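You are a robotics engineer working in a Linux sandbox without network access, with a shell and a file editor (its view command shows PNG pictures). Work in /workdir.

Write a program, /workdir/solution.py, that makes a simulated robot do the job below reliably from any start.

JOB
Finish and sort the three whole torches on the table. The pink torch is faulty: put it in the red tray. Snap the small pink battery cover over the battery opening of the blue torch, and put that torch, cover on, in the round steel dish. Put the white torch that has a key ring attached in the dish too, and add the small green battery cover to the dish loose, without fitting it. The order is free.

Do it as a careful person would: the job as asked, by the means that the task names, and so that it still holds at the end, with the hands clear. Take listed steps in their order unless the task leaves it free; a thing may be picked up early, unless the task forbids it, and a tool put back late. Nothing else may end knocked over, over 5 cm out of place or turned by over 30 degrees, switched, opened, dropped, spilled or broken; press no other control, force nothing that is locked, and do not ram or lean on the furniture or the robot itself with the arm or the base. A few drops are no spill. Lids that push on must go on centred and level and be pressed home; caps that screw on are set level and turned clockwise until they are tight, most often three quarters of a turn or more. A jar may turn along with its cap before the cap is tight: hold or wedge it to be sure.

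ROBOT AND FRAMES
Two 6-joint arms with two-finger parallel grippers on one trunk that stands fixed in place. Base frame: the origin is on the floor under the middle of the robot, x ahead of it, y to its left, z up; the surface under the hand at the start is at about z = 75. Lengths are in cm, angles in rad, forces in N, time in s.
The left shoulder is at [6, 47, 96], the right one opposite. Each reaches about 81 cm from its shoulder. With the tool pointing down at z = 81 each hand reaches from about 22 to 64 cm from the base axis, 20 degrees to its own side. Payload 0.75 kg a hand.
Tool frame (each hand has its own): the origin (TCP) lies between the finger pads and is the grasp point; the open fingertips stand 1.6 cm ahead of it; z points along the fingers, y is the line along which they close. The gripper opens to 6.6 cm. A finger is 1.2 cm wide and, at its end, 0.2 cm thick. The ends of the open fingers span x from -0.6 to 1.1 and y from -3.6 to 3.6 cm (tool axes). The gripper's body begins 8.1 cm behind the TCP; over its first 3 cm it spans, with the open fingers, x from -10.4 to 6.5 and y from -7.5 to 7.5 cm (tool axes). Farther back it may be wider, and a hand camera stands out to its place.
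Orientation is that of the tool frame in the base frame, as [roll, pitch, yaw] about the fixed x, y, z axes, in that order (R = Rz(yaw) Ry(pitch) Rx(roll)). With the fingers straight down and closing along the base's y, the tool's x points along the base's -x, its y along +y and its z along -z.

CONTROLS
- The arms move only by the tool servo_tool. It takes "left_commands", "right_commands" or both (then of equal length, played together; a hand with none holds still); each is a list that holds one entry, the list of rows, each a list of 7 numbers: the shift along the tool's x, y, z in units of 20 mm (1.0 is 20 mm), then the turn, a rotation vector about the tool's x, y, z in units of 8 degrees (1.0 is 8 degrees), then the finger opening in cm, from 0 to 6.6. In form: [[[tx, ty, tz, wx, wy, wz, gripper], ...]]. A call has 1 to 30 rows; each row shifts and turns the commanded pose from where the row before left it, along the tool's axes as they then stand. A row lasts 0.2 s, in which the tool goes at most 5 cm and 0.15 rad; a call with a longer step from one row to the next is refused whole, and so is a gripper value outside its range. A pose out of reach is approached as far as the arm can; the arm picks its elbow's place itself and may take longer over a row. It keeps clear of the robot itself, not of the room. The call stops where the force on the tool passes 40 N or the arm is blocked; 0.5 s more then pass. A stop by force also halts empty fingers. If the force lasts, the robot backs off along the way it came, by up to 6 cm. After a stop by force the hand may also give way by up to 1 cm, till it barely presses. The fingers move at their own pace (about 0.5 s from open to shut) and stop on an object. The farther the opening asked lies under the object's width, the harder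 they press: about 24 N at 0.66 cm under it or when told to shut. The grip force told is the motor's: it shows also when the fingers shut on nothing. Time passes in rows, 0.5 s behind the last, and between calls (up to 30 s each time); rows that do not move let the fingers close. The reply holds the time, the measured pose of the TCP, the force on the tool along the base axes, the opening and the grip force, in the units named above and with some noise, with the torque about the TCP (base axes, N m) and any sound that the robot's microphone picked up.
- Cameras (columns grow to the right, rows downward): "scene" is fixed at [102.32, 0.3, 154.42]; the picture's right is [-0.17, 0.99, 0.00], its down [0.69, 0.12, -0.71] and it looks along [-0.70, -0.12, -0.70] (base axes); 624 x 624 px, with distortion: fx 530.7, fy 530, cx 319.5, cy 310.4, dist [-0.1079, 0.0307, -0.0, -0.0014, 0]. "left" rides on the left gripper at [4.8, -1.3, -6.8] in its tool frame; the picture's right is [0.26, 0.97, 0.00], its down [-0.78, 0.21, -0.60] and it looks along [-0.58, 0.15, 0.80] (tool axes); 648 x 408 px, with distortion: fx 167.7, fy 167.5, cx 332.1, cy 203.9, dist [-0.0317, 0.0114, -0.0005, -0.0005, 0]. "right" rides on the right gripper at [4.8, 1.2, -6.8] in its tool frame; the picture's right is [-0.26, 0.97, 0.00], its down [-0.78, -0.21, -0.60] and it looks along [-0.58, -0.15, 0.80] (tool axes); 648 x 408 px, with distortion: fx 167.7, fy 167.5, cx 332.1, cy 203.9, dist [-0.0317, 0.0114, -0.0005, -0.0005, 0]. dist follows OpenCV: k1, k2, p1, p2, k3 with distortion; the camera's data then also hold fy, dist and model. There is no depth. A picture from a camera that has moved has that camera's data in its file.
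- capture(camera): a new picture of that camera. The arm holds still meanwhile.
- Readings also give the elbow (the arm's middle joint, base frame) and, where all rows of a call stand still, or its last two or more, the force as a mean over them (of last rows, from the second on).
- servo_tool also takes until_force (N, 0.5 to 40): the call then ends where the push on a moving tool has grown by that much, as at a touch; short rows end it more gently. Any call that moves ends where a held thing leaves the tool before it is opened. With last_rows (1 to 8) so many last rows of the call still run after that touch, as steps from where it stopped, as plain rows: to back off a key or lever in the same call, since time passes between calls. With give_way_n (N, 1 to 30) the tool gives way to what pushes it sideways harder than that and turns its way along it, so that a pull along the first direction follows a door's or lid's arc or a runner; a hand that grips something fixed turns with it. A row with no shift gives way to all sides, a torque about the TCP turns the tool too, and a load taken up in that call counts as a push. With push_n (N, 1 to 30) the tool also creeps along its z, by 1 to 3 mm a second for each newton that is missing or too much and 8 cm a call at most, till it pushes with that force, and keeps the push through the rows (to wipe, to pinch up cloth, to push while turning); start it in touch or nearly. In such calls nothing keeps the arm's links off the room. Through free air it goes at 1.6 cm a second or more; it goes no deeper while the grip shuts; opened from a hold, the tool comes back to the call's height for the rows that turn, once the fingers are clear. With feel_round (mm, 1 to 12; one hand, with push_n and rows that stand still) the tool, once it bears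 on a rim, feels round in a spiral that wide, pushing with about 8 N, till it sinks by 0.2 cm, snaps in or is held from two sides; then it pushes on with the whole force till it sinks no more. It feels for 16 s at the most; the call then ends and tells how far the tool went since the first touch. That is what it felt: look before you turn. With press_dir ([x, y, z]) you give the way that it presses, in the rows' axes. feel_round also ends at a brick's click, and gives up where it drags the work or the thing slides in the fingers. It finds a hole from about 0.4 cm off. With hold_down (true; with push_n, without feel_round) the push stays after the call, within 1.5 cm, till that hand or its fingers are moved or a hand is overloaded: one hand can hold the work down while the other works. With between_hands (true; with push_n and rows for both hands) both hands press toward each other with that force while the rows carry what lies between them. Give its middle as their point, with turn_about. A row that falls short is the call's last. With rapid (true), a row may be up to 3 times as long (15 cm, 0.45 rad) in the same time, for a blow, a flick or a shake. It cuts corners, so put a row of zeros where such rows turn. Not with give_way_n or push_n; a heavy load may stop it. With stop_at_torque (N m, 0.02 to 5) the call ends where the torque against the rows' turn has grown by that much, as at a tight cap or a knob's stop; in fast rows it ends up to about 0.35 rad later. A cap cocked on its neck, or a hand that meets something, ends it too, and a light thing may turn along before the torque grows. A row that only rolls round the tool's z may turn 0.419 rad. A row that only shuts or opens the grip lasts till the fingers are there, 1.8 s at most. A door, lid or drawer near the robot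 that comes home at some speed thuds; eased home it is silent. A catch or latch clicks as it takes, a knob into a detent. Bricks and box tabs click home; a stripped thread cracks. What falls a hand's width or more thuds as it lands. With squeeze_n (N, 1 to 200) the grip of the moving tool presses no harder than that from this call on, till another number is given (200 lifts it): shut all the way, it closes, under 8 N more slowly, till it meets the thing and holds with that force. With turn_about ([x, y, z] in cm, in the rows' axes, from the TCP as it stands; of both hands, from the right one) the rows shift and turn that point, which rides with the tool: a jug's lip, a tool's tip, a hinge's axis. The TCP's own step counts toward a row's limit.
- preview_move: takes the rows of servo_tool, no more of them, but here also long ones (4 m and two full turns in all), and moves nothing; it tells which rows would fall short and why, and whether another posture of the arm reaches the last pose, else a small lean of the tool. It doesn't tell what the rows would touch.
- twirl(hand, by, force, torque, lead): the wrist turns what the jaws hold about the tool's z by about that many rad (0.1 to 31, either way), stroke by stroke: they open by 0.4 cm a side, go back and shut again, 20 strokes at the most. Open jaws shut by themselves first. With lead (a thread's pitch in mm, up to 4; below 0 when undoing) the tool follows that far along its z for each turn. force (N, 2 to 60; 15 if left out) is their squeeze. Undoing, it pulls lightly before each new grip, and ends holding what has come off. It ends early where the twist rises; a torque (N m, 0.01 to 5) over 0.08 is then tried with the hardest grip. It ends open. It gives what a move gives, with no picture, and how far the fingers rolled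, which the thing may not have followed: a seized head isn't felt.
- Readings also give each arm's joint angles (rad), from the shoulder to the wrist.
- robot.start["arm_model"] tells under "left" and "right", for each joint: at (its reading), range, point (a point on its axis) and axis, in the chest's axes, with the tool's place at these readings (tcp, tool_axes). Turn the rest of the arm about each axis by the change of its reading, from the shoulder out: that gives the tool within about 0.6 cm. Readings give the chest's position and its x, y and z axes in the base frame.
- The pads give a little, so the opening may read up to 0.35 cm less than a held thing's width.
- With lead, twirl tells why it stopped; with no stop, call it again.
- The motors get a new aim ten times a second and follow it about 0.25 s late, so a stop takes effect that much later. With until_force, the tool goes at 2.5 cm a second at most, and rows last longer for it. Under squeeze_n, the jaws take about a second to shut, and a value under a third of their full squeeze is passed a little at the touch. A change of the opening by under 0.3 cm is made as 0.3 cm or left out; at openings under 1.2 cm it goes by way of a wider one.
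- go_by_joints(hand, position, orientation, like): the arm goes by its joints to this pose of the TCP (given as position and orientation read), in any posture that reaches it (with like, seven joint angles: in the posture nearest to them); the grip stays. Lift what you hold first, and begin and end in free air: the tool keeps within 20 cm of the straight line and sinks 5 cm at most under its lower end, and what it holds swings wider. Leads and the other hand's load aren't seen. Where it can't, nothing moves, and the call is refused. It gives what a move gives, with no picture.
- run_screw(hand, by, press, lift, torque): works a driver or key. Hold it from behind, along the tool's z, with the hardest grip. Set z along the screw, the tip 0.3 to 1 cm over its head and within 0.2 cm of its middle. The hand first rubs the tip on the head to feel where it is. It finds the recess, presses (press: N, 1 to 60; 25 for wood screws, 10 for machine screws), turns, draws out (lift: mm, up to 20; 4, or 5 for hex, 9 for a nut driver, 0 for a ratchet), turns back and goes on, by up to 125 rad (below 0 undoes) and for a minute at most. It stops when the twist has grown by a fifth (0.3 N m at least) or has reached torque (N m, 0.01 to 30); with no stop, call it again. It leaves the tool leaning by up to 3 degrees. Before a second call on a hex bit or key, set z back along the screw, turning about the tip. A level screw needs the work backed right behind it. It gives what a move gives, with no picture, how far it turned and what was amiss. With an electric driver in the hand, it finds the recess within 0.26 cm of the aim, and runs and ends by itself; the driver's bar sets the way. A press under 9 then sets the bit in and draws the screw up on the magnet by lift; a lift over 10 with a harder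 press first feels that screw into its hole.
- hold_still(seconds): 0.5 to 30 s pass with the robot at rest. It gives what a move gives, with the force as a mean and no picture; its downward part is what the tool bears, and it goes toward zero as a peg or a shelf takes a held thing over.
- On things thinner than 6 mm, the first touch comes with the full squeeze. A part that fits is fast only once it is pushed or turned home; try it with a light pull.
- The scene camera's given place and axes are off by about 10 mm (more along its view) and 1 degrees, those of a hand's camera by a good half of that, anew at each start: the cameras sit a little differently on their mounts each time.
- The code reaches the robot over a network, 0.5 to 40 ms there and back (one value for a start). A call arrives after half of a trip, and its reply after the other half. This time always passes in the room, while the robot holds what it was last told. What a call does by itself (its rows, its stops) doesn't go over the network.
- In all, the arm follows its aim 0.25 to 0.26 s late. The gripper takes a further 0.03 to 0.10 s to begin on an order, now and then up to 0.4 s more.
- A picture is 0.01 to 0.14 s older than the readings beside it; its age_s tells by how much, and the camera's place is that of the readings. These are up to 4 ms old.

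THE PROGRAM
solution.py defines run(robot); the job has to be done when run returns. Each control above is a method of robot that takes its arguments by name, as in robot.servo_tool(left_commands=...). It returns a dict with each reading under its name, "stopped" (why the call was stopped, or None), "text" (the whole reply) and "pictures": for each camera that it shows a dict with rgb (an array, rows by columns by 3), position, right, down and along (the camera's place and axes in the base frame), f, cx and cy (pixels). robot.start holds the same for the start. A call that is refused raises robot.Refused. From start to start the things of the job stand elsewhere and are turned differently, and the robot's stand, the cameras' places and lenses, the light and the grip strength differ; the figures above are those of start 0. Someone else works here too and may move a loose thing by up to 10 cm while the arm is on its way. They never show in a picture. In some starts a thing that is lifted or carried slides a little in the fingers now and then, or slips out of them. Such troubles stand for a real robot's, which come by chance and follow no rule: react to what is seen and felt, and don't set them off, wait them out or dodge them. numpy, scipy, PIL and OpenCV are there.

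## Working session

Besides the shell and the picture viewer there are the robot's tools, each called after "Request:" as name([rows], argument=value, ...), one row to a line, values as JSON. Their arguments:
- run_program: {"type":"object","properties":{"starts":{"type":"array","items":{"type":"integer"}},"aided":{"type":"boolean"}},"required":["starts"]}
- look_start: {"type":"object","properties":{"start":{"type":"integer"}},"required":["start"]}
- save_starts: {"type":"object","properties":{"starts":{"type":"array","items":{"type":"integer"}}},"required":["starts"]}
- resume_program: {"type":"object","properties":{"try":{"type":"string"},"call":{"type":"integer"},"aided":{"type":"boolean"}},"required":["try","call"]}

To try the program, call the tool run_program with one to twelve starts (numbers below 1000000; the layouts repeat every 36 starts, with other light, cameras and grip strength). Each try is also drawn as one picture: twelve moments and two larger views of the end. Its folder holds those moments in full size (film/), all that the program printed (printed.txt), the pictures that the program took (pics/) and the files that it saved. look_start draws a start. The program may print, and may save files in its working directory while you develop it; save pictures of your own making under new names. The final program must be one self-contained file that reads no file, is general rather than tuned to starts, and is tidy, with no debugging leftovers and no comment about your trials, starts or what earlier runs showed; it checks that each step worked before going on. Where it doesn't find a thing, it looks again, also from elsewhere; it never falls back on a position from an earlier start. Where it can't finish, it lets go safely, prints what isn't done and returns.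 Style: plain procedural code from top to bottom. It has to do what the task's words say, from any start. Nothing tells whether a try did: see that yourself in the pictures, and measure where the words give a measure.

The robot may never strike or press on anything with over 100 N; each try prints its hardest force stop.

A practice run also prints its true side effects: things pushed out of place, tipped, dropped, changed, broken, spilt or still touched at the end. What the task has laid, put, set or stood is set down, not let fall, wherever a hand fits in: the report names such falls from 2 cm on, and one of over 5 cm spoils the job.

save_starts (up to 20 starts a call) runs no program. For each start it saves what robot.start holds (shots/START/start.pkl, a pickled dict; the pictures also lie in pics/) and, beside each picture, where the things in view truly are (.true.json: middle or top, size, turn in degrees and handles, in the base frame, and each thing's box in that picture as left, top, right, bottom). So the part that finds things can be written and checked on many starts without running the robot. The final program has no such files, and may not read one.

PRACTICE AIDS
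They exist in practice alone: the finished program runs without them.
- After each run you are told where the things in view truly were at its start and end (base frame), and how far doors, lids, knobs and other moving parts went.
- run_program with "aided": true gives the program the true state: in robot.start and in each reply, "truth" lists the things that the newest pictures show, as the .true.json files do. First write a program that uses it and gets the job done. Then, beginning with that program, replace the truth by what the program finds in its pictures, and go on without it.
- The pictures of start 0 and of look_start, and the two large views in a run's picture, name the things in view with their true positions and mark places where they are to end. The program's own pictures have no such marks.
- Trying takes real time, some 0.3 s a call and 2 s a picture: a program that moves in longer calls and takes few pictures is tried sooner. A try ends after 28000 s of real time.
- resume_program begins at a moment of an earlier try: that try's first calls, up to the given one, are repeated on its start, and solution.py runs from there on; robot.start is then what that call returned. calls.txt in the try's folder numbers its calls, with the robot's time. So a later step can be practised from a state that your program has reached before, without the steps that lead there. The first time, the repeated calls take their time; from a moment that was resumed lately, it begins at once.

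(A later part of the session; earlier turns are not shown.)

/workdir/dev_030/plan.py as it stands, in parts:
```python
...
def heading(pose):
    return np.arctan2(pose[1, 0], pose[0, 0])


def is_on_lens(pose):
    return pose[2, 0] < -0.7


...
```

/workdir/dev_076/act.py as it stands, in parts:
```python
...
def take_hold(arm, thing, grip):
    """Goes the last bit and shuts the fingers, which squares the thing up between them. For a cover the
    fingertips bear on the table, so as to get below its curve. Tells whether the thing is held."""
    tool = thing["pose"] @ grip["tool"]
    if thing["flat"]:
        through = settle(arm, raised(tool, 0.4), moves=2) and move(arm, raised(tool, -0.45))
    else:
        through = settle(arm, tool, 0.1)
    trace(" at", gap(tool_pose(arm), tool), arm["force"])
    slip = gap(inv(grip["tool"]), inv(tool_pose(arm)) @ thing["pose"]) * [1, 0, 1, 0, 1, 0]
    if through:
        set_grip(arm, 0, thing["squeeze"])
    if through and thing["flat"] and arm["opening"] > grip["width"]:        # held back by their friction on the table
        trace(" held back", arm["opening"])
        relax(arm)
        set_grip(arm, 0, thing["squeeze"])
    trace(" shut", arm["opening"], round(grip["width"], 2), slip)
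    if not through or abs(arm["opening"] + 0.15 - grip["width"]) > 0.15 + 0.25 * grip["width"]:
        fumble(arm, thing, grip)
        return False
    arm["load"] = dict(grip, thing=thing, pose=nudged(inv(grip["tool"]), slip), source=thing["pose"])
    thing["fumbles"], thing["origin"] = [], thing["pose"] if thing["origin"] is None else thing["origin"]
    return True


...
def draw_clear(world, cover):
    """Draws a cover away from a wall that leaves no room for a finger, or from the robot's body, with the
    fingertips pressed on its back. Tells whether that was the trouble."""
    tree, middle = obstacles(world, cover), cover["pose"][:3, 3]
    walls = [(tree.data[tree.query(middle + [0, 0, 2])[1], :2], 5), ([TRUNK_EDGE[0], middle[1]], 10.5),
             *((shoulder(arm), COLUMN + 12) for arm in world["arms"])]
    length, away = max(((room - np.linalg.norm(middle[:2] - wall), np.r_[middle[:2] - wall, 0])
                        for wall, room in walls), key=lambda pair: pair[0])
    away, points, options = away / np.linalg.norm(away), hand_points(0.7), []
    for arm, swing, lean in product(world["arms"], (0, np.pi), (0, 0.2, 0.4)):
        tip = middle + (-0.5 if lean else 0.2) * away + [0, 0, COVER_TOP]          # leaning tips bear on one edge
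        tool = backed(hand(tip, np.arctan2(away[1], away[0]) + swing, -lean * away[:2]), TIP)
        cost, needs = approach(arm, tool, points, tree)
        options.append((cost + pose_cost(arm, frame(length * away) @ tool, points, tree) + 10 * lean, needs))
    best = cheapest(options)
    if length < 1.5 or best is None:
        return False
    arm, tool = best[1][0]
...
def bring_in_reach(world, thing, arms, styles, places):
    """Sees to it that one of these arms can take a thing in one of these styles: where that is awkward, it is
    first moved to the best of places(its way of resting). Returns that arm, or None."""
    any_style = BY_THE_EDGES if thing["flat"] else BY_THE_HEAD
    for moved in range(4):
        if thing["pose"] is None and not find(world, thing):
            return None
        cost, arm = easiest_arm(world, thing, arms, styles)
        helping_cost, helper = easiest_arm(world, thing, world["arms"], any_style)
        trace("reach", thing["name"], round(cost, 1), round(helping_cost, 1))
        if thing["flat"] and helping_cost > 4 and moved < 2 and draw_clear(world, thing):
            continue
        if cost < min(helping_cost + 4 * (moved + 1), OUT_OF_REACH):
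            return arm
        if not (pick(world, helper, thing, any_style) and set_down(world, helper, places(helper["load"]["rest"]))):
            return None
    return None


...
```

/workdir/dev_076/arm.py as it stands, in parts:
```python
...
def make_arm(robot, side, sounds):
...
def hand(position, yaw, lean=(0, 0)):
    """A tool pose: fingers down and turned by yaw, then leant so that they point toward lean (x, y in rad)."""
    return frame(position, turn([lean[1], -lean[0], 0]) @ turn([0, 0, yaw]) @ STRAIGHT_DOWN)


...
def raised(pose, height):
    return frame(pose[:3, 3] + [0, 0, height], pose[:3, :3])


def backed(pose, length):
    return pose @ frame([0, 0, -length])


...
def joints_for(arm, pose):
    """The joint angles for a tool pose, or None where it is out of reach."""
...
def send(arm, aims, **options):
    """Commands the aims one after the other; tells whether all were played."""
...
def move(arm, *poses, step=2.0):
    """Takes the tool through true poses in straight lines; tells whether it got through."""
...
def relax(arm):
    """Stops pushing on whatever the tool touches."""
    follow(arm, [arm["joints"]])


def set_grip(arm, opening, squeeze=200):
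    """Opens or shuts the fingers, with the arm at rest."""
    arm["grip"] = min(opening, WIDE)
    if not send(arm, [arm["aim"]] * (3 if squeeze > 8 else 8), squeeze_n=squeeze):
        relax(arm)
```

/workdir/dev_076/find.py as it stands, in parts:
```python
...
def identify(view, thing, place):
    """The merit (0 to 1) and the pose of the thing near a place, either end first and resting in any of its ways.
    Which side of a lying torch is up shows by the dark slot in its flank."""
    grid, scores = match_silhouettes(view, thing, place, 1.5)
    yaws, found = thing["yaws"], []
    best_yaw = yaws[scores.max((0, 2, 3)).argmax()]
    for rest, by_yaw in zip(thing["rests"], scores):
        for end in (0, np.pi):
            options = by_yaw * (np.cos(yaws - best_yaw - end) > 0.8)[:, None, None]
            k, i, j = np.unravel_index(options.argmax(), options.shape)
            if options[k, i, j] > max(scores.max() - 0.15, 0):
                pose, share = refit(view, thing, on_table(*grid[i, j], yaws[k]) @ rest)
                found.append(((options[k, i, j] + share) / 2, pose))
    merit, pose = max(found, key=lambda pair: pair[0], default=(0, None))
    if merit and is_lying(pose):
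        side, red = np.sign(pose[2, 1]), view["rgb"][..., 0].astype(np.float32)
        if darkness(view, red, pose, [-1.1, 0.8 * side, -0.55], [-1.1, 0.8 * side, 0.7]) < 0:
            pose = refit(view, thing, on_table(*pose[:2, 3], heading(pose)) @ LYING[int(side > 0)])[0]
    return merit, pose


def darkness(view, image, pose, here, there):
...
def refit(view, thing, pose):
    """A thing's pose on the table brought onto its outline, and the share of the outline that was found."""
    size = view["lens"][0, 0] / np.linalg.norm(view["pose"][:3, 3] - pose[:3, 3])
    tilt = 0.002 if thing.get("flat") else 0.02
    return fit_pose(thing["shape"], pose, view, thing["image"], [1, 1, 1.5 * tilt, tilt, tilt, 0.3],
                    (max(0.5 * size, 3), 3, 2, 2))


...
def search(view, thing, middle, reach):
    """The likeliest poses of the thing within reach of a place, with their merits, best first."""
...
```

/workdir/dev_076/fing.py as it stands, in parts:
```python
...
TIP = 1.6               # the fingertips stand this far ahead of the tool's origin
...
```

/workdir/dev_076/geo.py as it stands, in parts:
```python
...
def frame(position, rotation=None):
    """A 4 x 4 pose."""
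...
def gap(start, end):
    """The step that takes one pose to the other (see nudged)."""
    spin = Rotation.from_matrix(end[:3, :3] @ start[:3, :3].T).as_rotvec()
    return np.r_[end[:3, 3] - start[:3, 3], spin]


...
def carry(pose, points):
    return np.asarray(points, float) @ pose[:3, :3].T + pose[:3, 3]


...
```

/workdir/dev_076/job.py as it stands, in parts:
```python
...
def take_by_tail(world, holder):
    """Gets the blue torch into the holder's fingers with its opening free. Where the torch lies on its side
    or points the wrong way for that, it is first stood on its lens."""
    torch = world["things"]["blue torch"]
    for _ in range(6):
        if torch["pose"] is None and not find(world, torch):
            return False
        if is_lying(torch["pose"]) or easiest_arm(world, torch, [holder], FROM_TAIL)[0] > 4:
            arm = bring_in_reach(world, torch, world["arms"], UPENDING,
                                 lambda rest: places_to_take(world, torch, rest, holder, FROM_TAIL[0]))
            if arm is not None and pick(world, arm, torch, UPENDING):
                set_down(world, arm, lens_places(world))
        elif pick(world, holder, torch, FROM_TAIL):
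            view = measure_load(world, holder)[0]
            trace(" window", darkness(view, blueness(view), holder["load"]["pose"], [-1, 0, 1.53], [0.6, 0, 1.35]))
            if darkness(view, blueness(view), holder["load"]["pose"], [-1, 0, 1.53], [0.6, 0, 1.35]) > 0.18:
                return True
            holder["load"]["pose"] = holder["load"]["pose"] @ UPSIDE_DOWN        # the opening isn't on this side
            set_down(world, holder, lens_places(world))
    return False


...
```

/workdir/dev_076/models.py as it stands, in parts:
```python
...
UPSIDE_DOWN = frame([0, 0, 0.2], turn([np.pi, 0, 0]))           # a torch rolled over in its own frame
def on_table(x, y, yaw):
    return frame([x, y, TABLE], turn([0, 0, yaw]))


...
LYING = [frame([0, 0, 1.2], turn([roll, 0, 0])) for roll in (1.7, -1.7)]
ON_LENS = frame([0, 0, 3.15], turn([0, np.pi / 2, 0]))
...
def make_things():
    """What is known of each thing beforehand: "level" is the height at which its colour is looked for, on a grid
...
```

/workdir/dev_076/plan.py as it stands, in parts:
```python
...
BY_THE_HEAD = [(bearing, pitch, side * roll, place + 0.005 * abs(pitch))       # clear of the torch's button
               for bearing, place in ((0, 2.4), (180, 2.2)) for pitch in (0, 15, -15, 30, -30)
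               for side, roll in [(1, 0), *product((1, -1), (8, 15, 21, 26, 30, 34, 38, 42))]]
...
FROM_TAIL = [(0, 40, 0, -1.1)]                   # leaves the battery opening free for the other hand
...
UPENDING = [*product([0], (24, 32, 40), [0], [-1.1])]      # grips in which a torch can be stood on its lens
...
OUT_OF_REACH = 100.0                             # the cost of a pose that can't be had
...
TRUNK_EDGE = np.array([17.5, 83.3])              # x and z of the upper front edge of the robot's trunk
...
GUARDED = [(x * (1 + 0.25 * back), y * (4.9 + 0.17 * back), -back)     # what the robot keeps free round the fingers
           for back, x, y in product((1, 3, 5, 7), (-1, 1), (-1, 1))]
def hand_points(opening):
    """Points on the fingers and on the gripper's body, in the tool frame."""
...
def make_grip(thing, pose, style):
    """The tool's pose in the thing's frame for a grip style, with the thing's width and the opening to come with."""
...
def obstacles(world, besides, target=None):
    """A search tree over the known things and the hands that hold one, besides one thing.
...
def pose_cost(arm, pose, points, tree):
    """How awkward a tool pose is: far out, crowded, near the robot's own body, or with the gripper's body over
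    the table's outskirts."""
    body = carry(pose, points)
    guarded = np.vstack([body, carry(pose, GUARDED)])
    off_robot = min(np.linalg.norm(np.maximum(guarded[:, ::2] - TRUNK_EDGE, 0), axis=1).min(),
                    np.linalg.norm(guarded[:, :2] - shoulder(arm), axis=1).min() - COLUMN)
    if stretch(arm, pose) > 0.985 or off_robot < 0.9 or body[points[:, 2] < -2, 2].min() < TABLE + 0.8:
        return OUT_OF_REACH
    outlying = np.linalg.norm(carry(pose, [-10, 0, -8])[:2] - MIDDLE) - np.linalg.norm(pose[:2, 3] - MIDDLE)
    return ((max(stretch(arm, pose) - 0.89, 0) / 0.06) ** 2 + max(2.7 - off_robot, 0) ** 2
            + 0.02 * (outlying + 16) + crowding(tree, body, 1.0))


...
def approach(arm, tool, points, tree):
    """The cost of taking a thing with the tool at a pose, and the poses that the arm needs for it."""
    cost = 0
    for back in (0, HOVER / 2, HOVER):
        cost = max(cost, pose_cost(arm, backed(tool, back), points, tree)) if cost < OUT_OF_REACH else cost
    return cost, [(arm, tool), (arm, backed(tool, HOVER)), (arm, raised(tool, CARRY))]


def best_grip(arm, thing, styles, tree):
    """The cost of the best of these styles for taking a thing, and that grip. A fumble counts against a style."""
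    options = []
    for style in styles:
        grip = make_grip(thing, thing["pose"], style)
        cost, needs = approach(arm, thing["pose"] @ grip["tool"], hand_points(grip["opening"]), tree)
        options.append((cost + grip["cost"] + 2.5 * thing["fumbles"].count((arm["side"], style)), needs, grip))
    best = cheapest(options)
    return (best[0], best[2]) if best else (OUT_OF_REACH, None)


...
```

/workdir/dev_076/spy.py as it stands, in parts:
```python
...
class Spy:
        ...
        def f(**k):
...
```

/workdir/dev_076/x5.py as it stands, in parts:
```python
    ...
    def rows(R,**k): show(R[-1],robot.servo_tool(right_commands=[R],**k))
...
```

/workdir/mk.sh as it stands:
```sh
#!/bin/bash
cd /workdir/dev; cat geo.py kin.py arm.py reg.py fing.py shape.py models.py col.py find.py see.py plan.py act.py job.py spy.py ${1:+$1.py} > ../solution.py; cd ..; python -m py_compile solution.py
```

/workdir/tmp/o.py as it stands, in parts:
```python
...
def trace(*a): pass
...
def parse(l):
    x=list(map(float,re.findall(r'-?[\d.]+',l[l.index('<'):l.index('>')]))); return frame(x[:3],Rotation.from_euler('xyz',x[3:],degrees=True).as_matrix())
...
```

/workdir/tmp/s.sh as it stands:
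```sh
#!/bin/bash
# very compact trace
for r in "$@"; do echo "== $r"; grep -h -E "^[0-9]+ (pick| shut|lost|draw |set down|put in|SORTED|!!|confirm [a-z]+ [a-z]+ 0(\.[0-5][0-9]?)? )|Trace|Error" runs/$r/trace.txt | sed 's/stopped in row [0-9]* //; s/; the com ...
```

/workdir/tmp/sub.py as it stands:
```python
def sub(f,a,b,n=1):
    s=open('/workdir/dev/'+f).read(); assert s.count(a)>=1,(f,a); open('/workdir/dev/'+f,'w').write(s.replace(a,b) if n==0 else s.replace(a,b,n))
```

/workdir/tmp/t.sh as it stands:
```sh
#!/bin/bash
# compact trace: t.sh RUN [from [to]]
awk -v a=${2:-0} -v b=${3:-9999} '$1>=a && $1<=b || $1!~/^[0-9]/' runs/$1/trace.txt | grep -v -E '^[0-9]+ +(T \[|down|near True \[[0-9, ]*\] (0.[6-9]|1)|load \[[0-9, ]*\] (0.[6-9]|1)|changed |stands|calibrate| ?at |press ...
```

```bash
cd /workdir; cat > dev/x10.py <<'EOF'

def run(robot):
    import re
    arm=make_arm(robot,'right',[]); out=[]
    for yaw in (0,180,20,160,45,135,90):
      ok=move(arm,hand([36,-22,92],np.radians(yaw)))
      for opening in (0.7,2.7):
        set_grip(arm,opening)
        line=[]
        for lean in (0,0.2,0.4,0.6,0.8,1.0):
            goal=backed(hand([28,-17,74.8],np.radians(yaw),(-lean,0)),TIP)
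            start=arm['aim']; rows=[]
            for p in [goal]+[frame([-k*0.45,0,0])@goal for k in range(1,30)]:
                w=gap(start,p); st=start[:3,:3].T@w.reshape(2,3).T; rows.append([*map(float,st[:,0]/2),*map(float,st[:,1]/np.radians(8)),opening]); start=p
            t=robot.preview_move(right_commands=[rows])['text']
            m=re.search(r'\(row (\d+): ([^;]*); short by ([\d.]+)',t)
            if m:
                x=28-(int(m[1])-1)*0.45+float(m[3]); p=frame([x-28,0,0])@goal
                g=np.vstack([carry(p,hand_points(opening)),carry(p,GUARDED)]); d=g[:,::2]-TRUNK_EDGE
                off=np.where(d.max(1)<0,d.max(1),np.linalg.norm(np.maximum(d,0),axis=1)).min()
                line.append('%.1f:%.1f(%.1f)%s'%(lean,x,off,'' if 'body' in m[2] else m[2][-14:]))
            else: line.append(t[:30])
        print(yaw,ok,opening,*line)
EOF
./mk.sh x10
```

```text
(no output)
```

Request:
run_program(starts=[93])

```text
start 93: the program ran to its end; ended at 57 s after 106 calls; force stops 0; side effects: none; picture: runs/077_start93/film.png
truly, at the start (base frame, cm): torch middle [44.4, 4.8, 76.5], turned -120.0 degrees; red reject tray middle [37.0, 28.6, 76.7], turned -38.0 degrees; covered torch middle [33.3, -0.4, 76.5], turned -17.0 degrees; steel parts dish middle [51.1, -15.6, 76.7], turned 170.0 degrees; battery cover middle [24.8, -9.5, 75.2], turned -69.0 degrees; torch middle [64.9, -22.9, 76.2], turned -69.0 degrees; battery cover middle [35.0, 10.0, 75.2], turned 90.0 degrees; mating upper half middle [57.0, 13.8, 75.7], turned 41.0 degrees; lower shell middle [58.5, 9.9, 75.7], turned 71.0 degrees; light module middle [58.4, 3.9, 75.7], turned -131.0 degrees; mating upper half middle [63.0, 9.3, 75.7], turned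 -166.0 degrees; mating upper half middle [64.9, 13.5, 75.5], turned 161.0 degrees; light module middle [58.1, -2.0, 75.5], turned -96.0 degrees; light module middle [61.6, 2.3, 75.7], turned -106.0 degrees; mating upper half middle [64.1, 6.3, 75.9], turned 112.0 degrees; mating upper half middle [67.3, 7.9, 77.3], turned 121.0 degrees
truly, at the end (base frame, cm): torch middle [44.4, 4.8, 76.5], turned -120.0 degrees; red reject tray middle [37.0, 28.6, 76.7], turned -38.0 degrees; covered torch middle [33.3, -0.4, 76.5], turned -17.0 degrees; steel parts dish middle [51.1, -15.6, 76.7], turned 170.0 degrees; battery cover middle [24.8, -9.5, 75.2], turned -69.0 degrees; torch middle [64.9, -22.9, 76.2], turned -69.0 degrees; battery cover middle [35.0, 10.0, 75.2], turned 90.0 degrees; mating upper half middle [57.0, 13.8, 75.7], turned 41.0 degrees; lower shell middle [58.5, 9.9, 75.7], turned 71.0 degrees; light module middle [58.4, 3.9, 75.7], turned -131.0 degrees; mating upper half middle [63.0, 9.3, 75.7], turned -166.0 degrees; mating upper half middle [64.9, 13.5, 75.5], turned 161.0 degrees; light module middle [58.1, -2.0, 75.5], turned -96.0 degrees; light module middle [61.6, 2.3, 75.7], turned -106.0 degrees; mating upper half middle [64.1, 6.3, 75.9], turned 112.0 degrees; light module middle [62.0, -5.9, 75.5], turned -80.0 degrees
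0 True 0.7 0.0:20.3(0.1) 0.2:18.9(0.6) 0.4:17.9(-0.0) 0.6:17.6(-0.3) 0.8:17.4(-0.5) 1.0:16.8(-1.0)
0 True 2.7 0.0:20.3(0.1) 0.2:18.9(0.6) 0.4:17.9(-0.0) 0.6:17.6(-0.3) 0.8:17.4(-0.5) 1.0:16.9(-0.9)
180 True 0.7 0.0:20.2(0.1) 0.2:18.7(-0.1) 0.4:17.4(-0.5) 0.6:17.1(-0.9) 0.8:16.7(-1.1) 1.0:16.2(-1.5)
180 True 2.7 0.0:20.2(0.1) 0.2:18.7(-0.1) 0.4:17.4(-0.5) 0.6:17.1(-0.9) 0.8:16.7(-1.1) 1.0:16.2(-1.5)
20 True 0.7 0.0:21.0(-0.6) 0.2:19.7(-0.5) 0.4:18.4(-0.7) 0.6:17.9(-0.5) 0.8:17.6(-0.4) 1.0:17.4(-0.5)
20 True 2.7 0.0:21.3(-0.3) 0.2:20.1(-0.1) 0.4:18.6(-0.6) 0.6:18.2(-0.2) 0.8:17.8(-0.4) 1.0:17.8(-0.2)
160 True 0.7 0.0:20.9(-0.7) 0.2:19.6(-0.6) 0.4:18.3(-0.8) 0.6:17.4(-1.0) 0.8:17.1(-0.9) 1.0:16.7(-1.2)
160 True 2.7 0.0:21.3(-0.3) 0.2:19.8(-0.3) 0.4:18.5(-0.7) 0.6:17.8(-0.6) 0.8:17.4(-0.8) 1.0:17.1(-1.0)
45 True 0.7 0.0:21.6(-1.6) 0.2:20.1(-1.4) 0.4:18.7(-1.9) 0.6:17.9(-1.8) 0.8:17.6(-1.1) 1.0:17.2(-0.7)
45 True 2.7 0.0:22.4(-0.8) 0.2:20.8(-0.9) 0.4:19.4(-1.2) 0.6:18.6(-1.1) 0.8:18.3(-0.4) 1.0:18.0(-0.2)
135 True 0.7 0.0:21.6(-1.6) 0.2:20.1(-1.5) 0.4:18.6(-2.0) 0.6:17.6(-2.1) 0.8:17.4(-1.4) 1.0:16.9(-1.0)
135 True 2.7 0.0:22.3(-0.9) 0.2:20.7(-0.9) 0.4:19.2(-1.4) 0.6:18.2(-1.5) 0.8:17.8(-0.9) 1.0:17.7(-0.6)
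90 True 0.7 0.0:20.6(-2.3) 0.2:19.2(-2.7) 0.4:18.1(-3.0) 0.6:17.6(-2.6) 0.8:17.1(-2.0) 1.0:16.8(-1.3)
90 True 2.7 0.0:21.8(-1.5) 0.2:20.2(-1.8) 0.4:19.0(-2.1) 0.6:18.6(-1.6) 0.8:18.1(-1.0) 1.0:18.0(-0.3)
```

```bash
cd /workdir/tmp; cat > ed.py <<'EOF'
from sub import sub
sub('find.py','''            pose = refit(view, thing, on_table(*pose[:2, 3], heading(pose)) @ LYING[int(side > 0)])[0]
''','''            pose = refit(view, thing, on_table(*pose[:2, 3], heading(pose)) @ LYING[int(side > 0)])[0]
    elif merit and is_on_lens(pose) and pose[1, 2] > 0:
        pose = pose @ UPSIDE_DOWN
''')
sub('find.py','''    Which side of a lying torch is up shows by the dark slot in its flank."""''','''    Which side of a lying torch is up shows by the dark slot in its flank. One on its lens looks much the same
    from behind, and is taken to face the right hand."""''')
sub('plan.py','''    options = []
    for style in styles:
        grip = make_grip''','''    options = []
    for style in UPENDING if styles is BY_THE_HEAD and is_on_lens(thing["pose"]) else styles:
        grip = make_grip''')
sub('plan.py','off_robot < 0.9','off_robot < 0.4')
sub('plan.py','+ max(2.7 - off_robot, 0) ** 2','+ 2 * max(2.7 - off_robot, 0) ** 2')
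sub('act.py','(0, np.pi), (0, 0.2, 0.4))','(0, np.pi), (0, 0.3, 0.6))')
sub('act.py','''    if through and thing["flat"] and arm["opening"] > grip["width"]:        # held back by their friction on the table
        trace(" held back", arm["opening"])
        relax(arm)
        set_grip(arm, 0, thing["squeeze"])
''','''    for _ in range(6):
        if through and thing["flat"] and arm["opening"] > grip["width"] + 0.1:      # held back by the table's friction
            trace(" held back", arm["opening"], arm["force"])
            send(arm, [raised(arm["aim"], 0.2)] * 6)
''')
EOF
python ed.py; cat > q.py <<'EOF'
from o import *
w=pickle.load(open('/workdir/runs/076_start93/after95.pkl','rb')); T=make_things()
for k,t in T.items(): t.update(w['things'][k])
w['things']=T
t=T['blue torch']
for l in ('<[34.23  0.22 78.19] [130.  89. -11.]>','<[34.22  0.27 78.19] [-172.   89.   48.]>','<[34.08  0.23 78.15] [ -20.   89. -161.]>','<[34.23  0.27 78.16] [-164.   89.   56.]>'):
    t['pose']=parse(l); tree=obstacles(w,t); arm=w['arms'][1]
    g=make_grip(t,t['pose'],FROM_TAIL[0]); c,n=approach(arm,t['pose']@g['tool'],hand_points(g['opening']),tree)
    print(round(c,2),[joints_for(a,p) for a,p in n])
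print(arm['chain']['range'])
for x,y in ((32,-2),(40,2),(34,-8),(28,4)):
  for arm in w['arms']:
    s=''
    for a in range(0,360,15):
        t['pose']=on_table(x,y,np.radians(a))@ON_LENS
        c=best_grip(arm,t,UPENDING,obstacles(dict(w,things={}),t))[0]; s+=' %d'%a if c<8 else ''
    print(x,y,arm['side'],'window faces',s)
EOF
python q.py
```

```text
0.35 [array([ 1.155,  0.62 ,  1.809, -1.532,  0.33 ,  1.877]), array([ 1.235,  0.34 ,  2.031, -1.34 ,  0.391,  1.735]), array([ 1.155,  0.51 ,  1.806, -1.217,  0.352,  1.543])]
0.35 [None, array([ 1.221,  0.333,  2.05 , -1.403,  0.357,  1.785]), array([ 1.146,  0.505,  1.819, -1.257,  0.32 ,  1.575])]
0.36 [array([ 1.147,  0.616,  1.8  , -1.423,  0.305,  1.777]), array([ 1.22 ,  0.334,  2.017, -1.225,  0.37 ,  1.623]), array([ 1.147,  0.507,  1.795, -1.097,  0.34 ,  1.433])]
0.35 [None, array([ 1.219,  0.333,  2.05 , -1.405,  0.354,  1.789]), array([ 1.145,  0.505,  1.819, -1.257,  0.317,  1.576])]
[[-3.054  3.054]
 [-1.815  1.222]
 [ 0.035  3.107]
 [-3.054  3.054]
 [-1.833  2.199]
 [-3.054  3.054]]
32 -2 left window faces  30 45 60 75 90 135 150 165 180 195
32 -2 right window faces  150 165 180 195 210 270 285 300 315 330
40 2 left window faces  45 60 75 90 105 150 165 180 195 210
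40 2 right window faces  165 180 195 210 255 270 285 300
34 -8 left window faces  60 75 90 105 135 150 165 180
34 -8 right window faces  135 150 165 180 195 270 285 300 315 330 345
28 4 left window faces  15 30 45 60 75
28 4 right window faces  270 285 300 315 330
```

```bash
cd /workdir/tmp; cat > ed.py <<'EOF'
from sub import sub
sub('act.py','''            continue
        if cost < min(''','''            continue
        if is_on_lens(thing["pose"]) and helping_cost >= OUT_OF_REACH:
            thing["pose"] = thing["pose"] @ UPSIDE_DOWN        # it can be taken from behind just as well
            continue
        if cost < min(''')
EOF
python ed.py; cd ..; ./mk.sh
```

```text
(no output)
```

Request:
run_program(starts=[88,93,94,85,92])

```text
start 88: the program ran to its end; ended at 764 s after 375 calls; force stops 0; side effects: none; picture: runs/078_start88/film.png
truly, at the start (base frame, cm): torch middle [46.9, 17.9, 76.5], turned 156.0 degrees; red reject tray middle [28.9, 29.7, 76.7], turned -144.0 degrees; covered torch middle [29.1, -7.4, 76.5], turned -95.0 degrees; steel parts dish middle [49.9, -19.4, 76.7], turned 115.0 degrees; battery cover middle [28.5, -15.9, 75.2], turned 111.0 degrees; torch middle [64.9, -22.9, 76.2], turned -69.0 degrees; battery cover middle [35.0, 10.0, 75.2], turned 90.0 degrees; mating upper half middle [57.0, 13.8, 75.7], turned 41.0 degrees; lower shell middle [58.5, 9.9, 75.7], turned 71.0 degrees; light module middle [58.4, 3.9, 75.7], turned -131.0 degrees; light module middle [58.1, -1.9, 75.5], turned -96.0 degrees; mating upper half middle [63.0, 9.4, 75.7], turned -166.0 degrees; light module middle [61.6, 2.3, 75.7], turned -106.0 degrees; mating upper half middle [64.1, 6.4, 75.9], turned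 112.0 degrees; mating upper half middle [64.9, 13.5, 75.5], turned 161.0 degrees; light module middle [62.3, -0.5, 75.7], turned 59.0 degrees
truly, at the end (base frame, cm): torch middle [29.1, 31.9, 76.6], turned 154.0 degrees; red reject tray middle [28.9, 29.7, 76.7], turned -144.0 degrees; covered torch middle [51.6, -21.1, 76.8], turned 49.0 degrees; steel parts dish middle [49.9, -19.4, 76.7], turned 115.0 degrees; battery cover middle [46.7, -19.7, 75.6], turned 76.0 degrees; torch middle [49.1, -17.5, 76.8], turned 8.0 degrees; press ram middle [59.0, 47.0, 91.0], slid to -0.0 (shut 0.0, open 5.2); battery cover middle [51.6, -22.1, 78.6], turned 49.0 degrees; microfibre cloth middle [29.8, -66.3, 75.3], its own corners [[40.7, -76.5, 75.3], [40.2, -56.0, 75.3], [19.6, -56.5, 75.3], [20.1, -76.9, 75.4]], 100% lying open; index card middle [51.0, -57.0, 75.1], turned 90.0 degrees; hair tie middle [66.7, -36.2, 81.1], turned 90.0 degrees; tuck box lid middle [67.0, -37.0, 80.4], turned to -0.0 degrees (shut 0.0, open 150.0); mating upper half middle [57.0, 13.8, 75.7], turned 41.0 degrees
truly, parts that move: press lever turns from 0 (shut) to 100 (open) degrees: -0 at the start, -0 to -0 on the way, -0 at the end; press ram slides from 0 (shut) to 52 (open) mm: -0 at the start, -0 to -0 on the way, -0 at the end; screwdriver direction slider slides from 0 (shut) to 7 (open) mm: 0 at the start, 0 to 0 on the way, 0 at the end; tuck box lid turns from 0 (shut) to 150 (open) degrees: -0 at the start, -0 to -0 on the way, -0 at the end; torch button slides from 0 (shut) to 1 (open) mm: -0 at the start, -0 to -0 on the way, -0 at the end; module switch slides from 0 (shut) to 0 (open) mm: -0 at the start, -0 to -0 on the way, -0 at the end

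start 93: the program ran to its end; ended at 667 s after 332 calls; force stops 0; side effects: none; picture: runs/078_start93/film.png
truly, at the start (base frame, cm): torch middle [44.4, 4.8, 76.5], turned -120.0 degrees; red reject tray middle [37.0, 28.6, 76.7], turned -38.0 degrees; covered torch middle [33.3, -0.4, 76.5], turned -17.0 degrees; steel parts dish middle [51.1, -15.6, 76.7], turned 170.0 degrees; battery cover middle [24.8, -9.5, 75.2], turned -69.0 degrees; torch middle [64.9, -22.9, 76.2], turned -69.0 degrees; battery cover middle [35.0, 10.0, 75.2], turned 90.0 degrees; mating upper half middle [57.0, 13.8, 75.7], turned 41.0 degrees; lower shell middle [58.5, 9.9, 75.7], turned 71.0 degrees; light module middle [58.4, 3.9, 75.7], turned -131.0 degrees; mating upper half middle [63.0, 9.3, 75.7], turned -166.0 degrees; mating upper half middle [64.9, 13.5, 75.5], turned 161.0 degrees; light module middle [58.1, -2.0, 75.5], turned -96.0 degrees; light module middle [61.6, 2.3, 75.7], turned -106.0 degrees; mating upper half middle [64.1, 6.3, 75.9], turned 112.0 degrees; mating upper half middle [67.3, 7.9, 77.3], turned 121.0 degrees
truly, at the end (base frame, cm): torch middle [35.7, 24.3, 77.0], turned -25.0 degrees; red reject tray middle [37.0, 28.6, 76.7], turned -38.0 degrees; covered torch middle [52.4, -18.1, 76.8], turned 43.0 degrees; steel parts dish middle [51.1, -15.6, 76.7], turned 170.0 degrees; torch middle [50.9, -13.7, 76.8], turned 12.0 degrees; press ram middle [59.0, 47.0, 91.0], slid to -0.0 (shut 0.0, open 5.2); microfibre cloth middle [29.8, -66.3, 75.3], its own corners [[40.6, -76.5, 75.3], [40.1, -56.1, 75.3], [19.5, -56.5, 75.3], [20.0, -76.9, 75.4]], 100% lying open; battery cover middle [52.6, -19.5, 78.3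], turned 43.0 degrees; index card middle [51.0, -57.0, 75.1], turned 90.0 degrees; hair tie middle [66.7, -36.2, 81.1], turned 90.0 degrees; tuck box lid middle [67.0, -37.0, 80.4], turned to -0.0 degrees (shut 0.0, open 150.0); mating upper half middle [57.0, 13.8, 75.7], turned 41.0 degrees
truly, parts that move: press ram slides from 0 (shut) to 52 (open) mm: -0 at the start, -0 to -0 on the way, -0 at the end; tuck box lid turns from 0 (shut) to 150 (open) degrees: -0 at the start, -0 to -0 on the way, -0 at the end; screwdriver direction slider slides from 0 (shut) to 7 (open) mm: 0 at the start, 0 to 0 on the way, 0 at the end; press lever turns from 0 (shut) to 100 (open) degrees: -0 at the start, -0 to -0 on the way, -0 at the end; torch button slides from 0 (shut) to 1 (open) mm: -0 at the start, -0 to -0 on the way, -0 at the end; module switch slides from 0 (shut) to 0 (open) mm: -0 at the start, -0 to -0 on the way, -0 at the end

start 94: the program ran to its end; ended at 1026 s after 446 calls; force stops 0; side effects: battery cover was let fall 4 cm into its place; picture: runs/078_start94/film.png
truly, at the start (base frame, cm): torch middle [47.0, -4.2, 76.5], turned 25.0 degrees; red reject tray middle [40.7, 11.5, 76.7], turned -148.0 degrees; covered torch middle [36.3, -4.6, 76.5], turned 169.0 degrees; steel parts dish middle [47.0, -18.4, 76.7], turned -147.0 degrees; battery cover middle [39.4, -31.0, 75.2], turned -151.0 degrees; torch middle [65.0, -32.9, 76.2], turned -69.0 degrees; battery cover middle [35.0, 0.0, 75.2], turned 90.0 degrees; mating upper half middle [57.0, 3.8, 75.7], turned 41.0 degrees; lower shell middle [58.5, -0.1, 75.7], turned 71.0 degrees; light module middle [58.4, -6.1, 75.7], turned -131.0 degrees;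 mating upper half middle [63.0, -0.6, 75.7], turned -166.0 degrees; light module middle [58.1, -11.9, 75.5], turned -96.0 degrees; light module middle [61.6, -7.7, 75.7], turned -106.0 degrees; mating upper half middle [64.9, 3.5, 75.5], turned 161.0 degrees; press lever middle [53.9, 41.2, 100.2], turned to -0.0 degrees (shut 0.0, open 100.0); mating upper half middle [64.1, -3.6, 75.9], turned 112.0 degrees
truly, at the end (base frame, cm): torch middle [38.7, 10.3, 76.6], turned 126.0 degrees; red reject tray middle [40.7, 11.5, 76.7], turned -148.0 degrees; covered torch middle [49.6, -21.8, 76.8], turned 37.0 degrees; steel parts dish middle [48.2, -19.5, 76.7], turned -148.0 degrees; battery cover middle [46.6, -18.4, 75.6], turned -126.0 degrees; torch middle [47.8, -19.5, 76.6], turned -141.0 degrees; press lever middle [53.9, 41.2, 100.2], turned to -0.0 degrees (shut 0.0, open 100.0); press ram middle [59.0, 37.0, 91.0], slid to -0.0 (shut 0.0, open 5.2); battery cover middle [48.3, -21.3, 78.3], turned 37.0 degrees; screw jar middle [46.0, 56.0, 78.0], turned 90.0 degrees; hair tie middle [66.7, -46.2, 81.1], turned 90.0 degrees; tuck box lid middle [67.0, -47.0, 80.4], turned to -0.0 degrees (shut 0.0, open 150.0); index card middle [51.0, -67.0, 75.1], turned 90.0 degrees
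truly, parts that move: press lever turns from 0 (shut) to 100 (open) degrees: -0 at the start, -0 to -0 on the way, -0 at the end; press ram slides from 0 (shut) to 52 (open) mm: -0 at the start, -0 to -0 on the way, -0 at the end; screwdriver direction slider slides from 0 (shut) to 7 (open) mm: 0 at the start, 0 to 0 on the way, 0 at the end; screwdriver run key slides from 0 (shut) to 2 (open) mm: -0 at the start, -0 to -0 on the way, -0 at the end; tuck box lid turns from 0 (shut) to 150 (open) degrees: -0 at the start, -0 to -0 on the way, -0 at the end; torch button slides from 0 (shut) to 1 (open) mm: -0 at the start, -0 to -0 on the way, -0 at the end; module switch slides from 0 (shut) to 0 (open) mm: -0 at the start, -0 to -0 on the way, -0 at the end
Not done: the green cover is not in the dish.

start 85: the program ran to its end; ended at 593 s after 296 calls; force stops 0; side effects: none; picture: runs/078_start85/film.png
truly, at the start (base frame, cm): torch middle [41.8, -3.4, 76.5], turned -134.0 degrees; red reject tray middle [38.6, 27.9, 76.7], turned -165.0 degrees; covered torch middle [32.6, -16.2, 76.5], turned -13.0 degrees; steel parts dish middle [49.4, -14.9, 76.7], turned -90.0 degrees; battery cover middle [24.2, -30.7, 75.2], turned -31.0 degrees; torch middle [64.9, -32.9, 76.2], turned -69.0 degrees; battery cover middle [35.0, 0.0, 75.2], turned 90.0 degrees; mating upper half middle [57.0, 3.8, 75.7], turned 41.0 degrees; lower shell middle [58.5, -0.1, 75.7], turned 71.0 degrees; light module middle [58.4, -6.1, 75.7], turned -131.0 degrees; light module middle [58.1, -12.0, 75.5], turned -96.0 degrees; mating upper half middle [63.0, -0.7, 75.7], turned -166.0 degrees; light module middle [61.6, -7.7, 75.7], turned -106.0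 degrees; light module middle [62.0, -15.9, 75.5], turned -80.0 degrees; mating upper half middle [64.1, -3.7, 75.9], turned 112.0 degrees; light module middle [62.3, -10.5, 75.7], turned 59.0 degrees
truly, at the end (base frame, cm): torch middle [37.5, 25.4, 76.6], turned -19.0 degrees; red reject tray middle [38.6, 27.9, 76.7], turned -165.0 degrees; covered torch middle [50.9, -16.6, 76.9], turned 41.0 degrees; steel parts dish middle [49.4, -14.9, 76.7], turned -90.0 degrees; battery cover middle [49.9, -15.4, 75.6], turned 13.0 degrees; torch middle [49.3, -13.6, 76.8], turned -153.0 degrees; press lever middle [53.9, 41.2, 100.2], turned to -0.0 degrees (shut 0.0, open 100.0); press ram middle [59.0, 37.0, 91.0], slid to -0.0 (shut 0.0, open 5.2); screw jar middle [46.0, 56.0, 78.0], turned 90.0 degrees; battery cover middle [50.2, -16.8, 78.8], turned 42.0 degrees; torch button middle [48.2, -13.0, 77.1], slid to -0.0 (shut 0.0, open 0.1); hair tie middle [66.7, -46.2, 81.1], turned 90.0 degrees; index card middle [51.0, -67.0, 75.1], turned 90.0 degrees; tuck box lid middle [67.0, -47.0, 80.4], turned to -0.0 degrees (shut 0.0, open 150.0); microfibre cloth middle [29.8, -76.3, 75.3], its own corners [[40.6, -86.5, 75.3], [40.1, -66.1, 75.3], [19.5, -66.5, 75.3], [20.0, -86.9, 75.4]], 100% lying open
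truly, parts that move: press lever turns from 0 (shut) to 100 (open) degrees: -0 at the start, -0 to -0 on the way, -0 at the end; press ram slides from 0 (shut) to 52 (open) mm: -0 at the start, -0 to -0 on the way, -0 at the end; tuck box lid turns from 0 (shut) to 150 (open) degrees: -0 at the start, -0 to -0 on the way, -0 at the end; screwdriver direction slider slides from 0 (shut) to 7 (open) mm: 0 at the start, 0 to 0 on the way, 0 at the end; screwdriver run key slides from 0 (shut) to 2 (open) mm: -0 at the start, -0 to -0 on the way, -0 at the end; module switch slides from 0 (shut) to 0 (open) mm: -0 at the start, -0 to -0 on the way, -0 at the end; torch button slides from 0 (shut) to 1 (open) mm: -0 at the start, -0 to -0 on the way, -0 at the end

start 92: the program ran to its end; ended at 521 s after 271 calls; force stops 0; side effects: none; picture: runs/078_start92/film.png
truly, at the start (base frame, cm): torch middle [46.9, 8.9, 76.5], turned -85.0 degrees; red reject tray middle [36.9, 22.7, 76.7], turned 153.0 degrees; covered torch middle [27.8, 9.3, 76.5], turned -117.0 degrees; steel parts dish middle [45.6, -6.9, 76.7], turned -40.0 degrees; battery cover middle [22.8, -12.5, 75.2], turned -124.0 degrees; torch middle [64.9, -22.9, 76.2], turned -69.0 degrees; battery cover middle [35.0, 10.0, 75.2], turned 90.0 degrees; light module middle [58.1, -1.9, 75.5], turned -96.0 degrees; mating upper half middle [57.0, 13.8, 75.7], turned 41.0 degrees; light module middle [62.0, -5.9, 75.5], turned -80.0 degrees; lower shell middle [58.5, 9.9, 75.7], turned 71.0 degrees; light module middle [58.4, 3.9, 75.7], turned -131.0 degrees; light module middle [62.3, -0.5, 75.7], turned 59.0 degrees; light module middle [61.6, 2.3, 75.7], turned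 -106.0 degrees; press lever middle [53.9, 51.2, 100.2], turned to -0.0 degrees (shut 0.0, open 100.0); light module middle [67.7, -10.7, 75.7], turned -17.0 degrees
truly, at the end (base frame, cm): torch middle [38.7, 24.0, 76.6], turned -53.0 degrees; red reject tray middle [36.9, 22.7, 76.7], turned 153.0 degrees; covered torch middle [47.4, -7.7, 76.9], turned 53.0 degrees; steel parts dish middle [45.6, -6.9, 76.7], turned -40.0 degrees; battery cover middle [45.6, -6.6, 75.6], turned -142.0 degrees; torch middle [45.0, -5.4, 76.7], turned 36.0 degrees; microfibre cloth middle [29.8, -66.3, 75.3], its own corners [[40.7, -76.5, 75.3], [40.2, -56.0, 75.3], [19.6, -56.5, 75.3], [20.1, -76.9, 75.4]], 100% lying open; index card middle [51.0, -57.0, 75.1], turned 90.0 degrees; battery cover middle [46.8, -8.1, 78.8], turned 53.0 degrees; hair tie middle [66.7, -36.2, 81.1], turned 90.0 degrees; mating upper half middle [57.0, 13.8, 75.7], turned 41.0 degrees; tuck box lid middle [67.0, -37.0, 80.4], turned to -0.0 degrees (shut 0.0, open 150.0)
truly, parts that move: press lever turns from 0 (shut) to 100 (open) degrees: -0 at the start, -0 to -0 on the way, -0 at the end; press ram slides from 0 (shut) to 52 (open) mm: -0 at the start, -0 to -0 on the way, -0 at the end; tuck box lid turns from 0 (shut) to 150 (open) degrees: -0 at the start, -0 to -0 on the way, -0 at the end; screwdriver direction slider slides from 0 (shut) to 7 (open) mm: 0 at the start, 0 to 0 on the way, 0 at the end; torch button slides from 0 (shut) to 1 (open) mm: -0 at the start, -0 to -0 on the way, -0 at the end; module switch slides from 0 (shut) to 0 (open) mm: -0 at the start, -0 to -0 on the way, -0 at the end
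```

```bash
cd /workdir; W=600 tmp/s.sh 078_start88 078_start93 078_start85 078_start92; grep -h "held back" runs/078*/trace.txt; W=150 tmp/t.sh 078_start94 55 150 | head -70
```

```text
== 078_start88
30 left pink-torch (0,0,0,2.4) shut 2.47 PUT => True True
54 right green-cover (180,0,0,-0.2) shut 1.18 PUT => True True
83 right white-torch (0,0,21,2.4) shut 2.47 PUT => True True
108 left pink-cover (0,0,0,-0.2)
118 left blue-torch (0,24,0,-1.1) shut 2.17 SET
143 right blue-torch (0,40,0,-1.1) shut 2.17
164 left pink-cover (180,-24,0,-0.2) shut 1.14 [172 !! (left hand): the held thing left the tool] [172 lost pink cover 0.0] SET => False False
192 left pink-cover (180,0,0,-0.2)
202 left pink-cover (180,-40,0,0.6) shut 1.18 SET
231 right pink-cover (0,-12,0,-0.2)
246 right pink-cover (180,12,0,-0.2) => False False
255 right pink-cover (0,12,0,-0.2)
265 right blue-torch (0,40,0,-1.1) shut 2.17
290 left pink-cover (180,-24,0,-0.2) shut 1.18 [357 !! heard: snap] PUT => True True

== 078_start93
30 left pink-torch (180,15,8,2.2750000000000004) shut 2.46 PUT => True True
58 right green-cover (0,-24,0,-0.2) shut 1.16 PUT => True True
86 right white-torch (0,0,21,2.4) shut 2.44 PUT => True True
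113 left pink-cover (0,0,0,-0.2)
122 left blue-torch (180,15,0,2.2750000000000004) shut 2.44 SET
151 right blue-torch (0,24,0,-1.1) shut 2.94 SET
179 left blue-torch (0,24,0,-1.1) shut 2.16 SET
206 right blue-torch (0,40,0,-1.1) shut 2.16 SET
232 right blue-torch (0,40,0,-1.1) shut 2.16
255 left pink-cover (180,-24,0,-0.2) shut 1.16 [314 !! heard: snap] PUT => True True

== 078_start85
30 left pink-torch (180,15,15,2.2750000000000004) shut 2.44 PUT => True True
58 right green-cover (180,-12,0,-0.2) shut 1.16 PUT => True True
89 right white-torch (0,15,15,2.475) shut 2.48 PUT => True True
117 left pink-cover (0,-12,0,-0.2)
128 right blue-torch (0,0,0,2.4) shut 2.44 SET
158 right blue-torch (0,24,0,-1.1) shut 2.97 SET
185 right blue-torch (0,40,0,-1.1) shut 2.15
210 left pink-cover (180,-24,0,-0.2) shut 1.19 [277 !! heard: snap] PUT => True True

== 078_start92
30 left pink-torch (180,15,0,2.2750000000000004) shut 2.45 PUT => True True
 [55 draw right 2.3 5.1 <[ 23.07 -11.85 76.98] [180. 0. 180.]> [1. 0. 0.]]
73 right green-cover (0,0,0,-0.2) shut 1.19 PUT => True True
101 right white-torch (0,0,21,2.4) shut 2.45 PUT => True True
129 left pink-cover (0,0,0,-0.2)
138 left blue-torch (0,24,0,-1.1) shut 2.14 SET
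166 right blue-torch (0,40,0,-1.1) shut 2.14
190 left pink-cover (180,-24,0,-0.2) shut 1.16 [252 !! heard: snap] PUT => True True

67  held back 2.57 [-1.4 -5.5 24.2]
68  held back 2.28 [-3.4 -8.5 17.6]
69  held back 2.24 [-2.9 -6.1  9.5]
64  held back 1.98 [-1.1  0.5  5.9]
55   sight tray 0.83 <[40.82 11.57 75.  ] [ 0. -0. 32.]>
55   sight pink torch 0.85 <[38.48 10.56 76.2 ] [-97.   1. 129.]>
55 SORTED pink torch True True
55 reach green cover 0.3 0.3
57 confirm green cover 0.81 [287] <[ 39.61 -30.64  75.  ] [  -0.   -0. -152.]>
57 pick right green cover (0, 0, 0, -0.2) 1.27
60  near True [302] 0.0 <[ 39.61 -30.64  75.  ] [  -0.   -0. -152.]>
64   sight green cover 0.91 <[ 44.67 -31.77  75.  ] [  0.   0. -82.]>
64 SORTED green cover False False
64 reach green cover 0.2 0.2
67 confirm green cover 0.89 [208] <[ 44.7  -31.75  75.  ] [ -0.  -0. -82.]>
67 pick right green cover (0, 12, 0, -0.2) 1.27
73  hollow 0.0
76  shut 1.13 1.27 [ 0.05  0.   -0.12 -0.    0.1   0.  ]
76 put in green cover <[ 47.3  -18.    77.63] [-180.    0. -135.]>
77 !! stopped in row 14 (right hand): the held thing left the tool
77 lost green cover 0.04
82   sight dish 0.93 <[ 47.14 -18.15  75.  ] [0. 1. 0.]>
82   sight green cover 0.67 <[ 43.25 -15.97  75.  ] [   0.    0. -124.]>
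83   sight green cover 0.66 <[ 43.25 -15.97  75.  ] [   0.    0. -124.]>
87   sight green cover 0.6 <[65.39 14.53 75.  ] [-0.  0.  9.]> 0.6 [68.8   8.32]
88   sight green cover 0.59 <[70.85  9.91 75.  ] [  -0.    0. -118.]>
101   sight green cover 0.6 <[65.39 14.53 75.  ] [-0.  0.  9.]> 0.6 [68.8   8.32]
101 SORTED green cover False False
101 reach green cover 100.0 100.0
102   sight green cover 0.67 <[ 43.24 -15.97  75.  ] [   0.    0. -123.]>
102 SORTED green cover False False
102 reach white torch 1.0 1.0
105 confirm white torch 0.83 [142] <[ 64.95 -32.57  76.19] [-97.  -1. -67.]>
105 pick right white torch (0, 15, 15, 2.475) 2.78
113  shut 2.45 2.78 [ 0.06  0.    0.05 -0.    0.4   0.  ]
113 put in white torch <[ 44.83 -18.65  78.16] [-170.   -9. -138.]>
128   sight dish 0.89 <[ 47.15 -18.15  75.  ] [0. 1. 0.]>
128   sight white torch 0.67 <[ 46.04 -16.96  76.5 ] [   1.    7. -132.]>
128   sight green cover 0.56 <[ 43.78 -15.41  75.  ] [ 0.  0. 43.]>
128 SORTED white torch True True
128 reach pink cover 0.4 0.4
131 confirm pink cover 0.86 [137] <[35.18  0.07 75.  ] [ 0. -0. 90.]>
131 pick left pink cover (0, -12, 0, -0.2) 1.27
137  hollow 0.014
138 reach pink cover 5.3 0.4
140 confirm pink cover 0.86 [142] <[35.18  0.12 75.  ] [ 0. -0. 90.]>
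140 pick left pink cover (0, -12, 0, -0.2) 1.27
146  hollow 0.03
150  shut 1.19 1.27 [ 0.12 -0.   -0.18  0.    0.3  -0.  ]
150 set down pink cover <[30.  4. 75.] [ 0.  0. 90.]>
```

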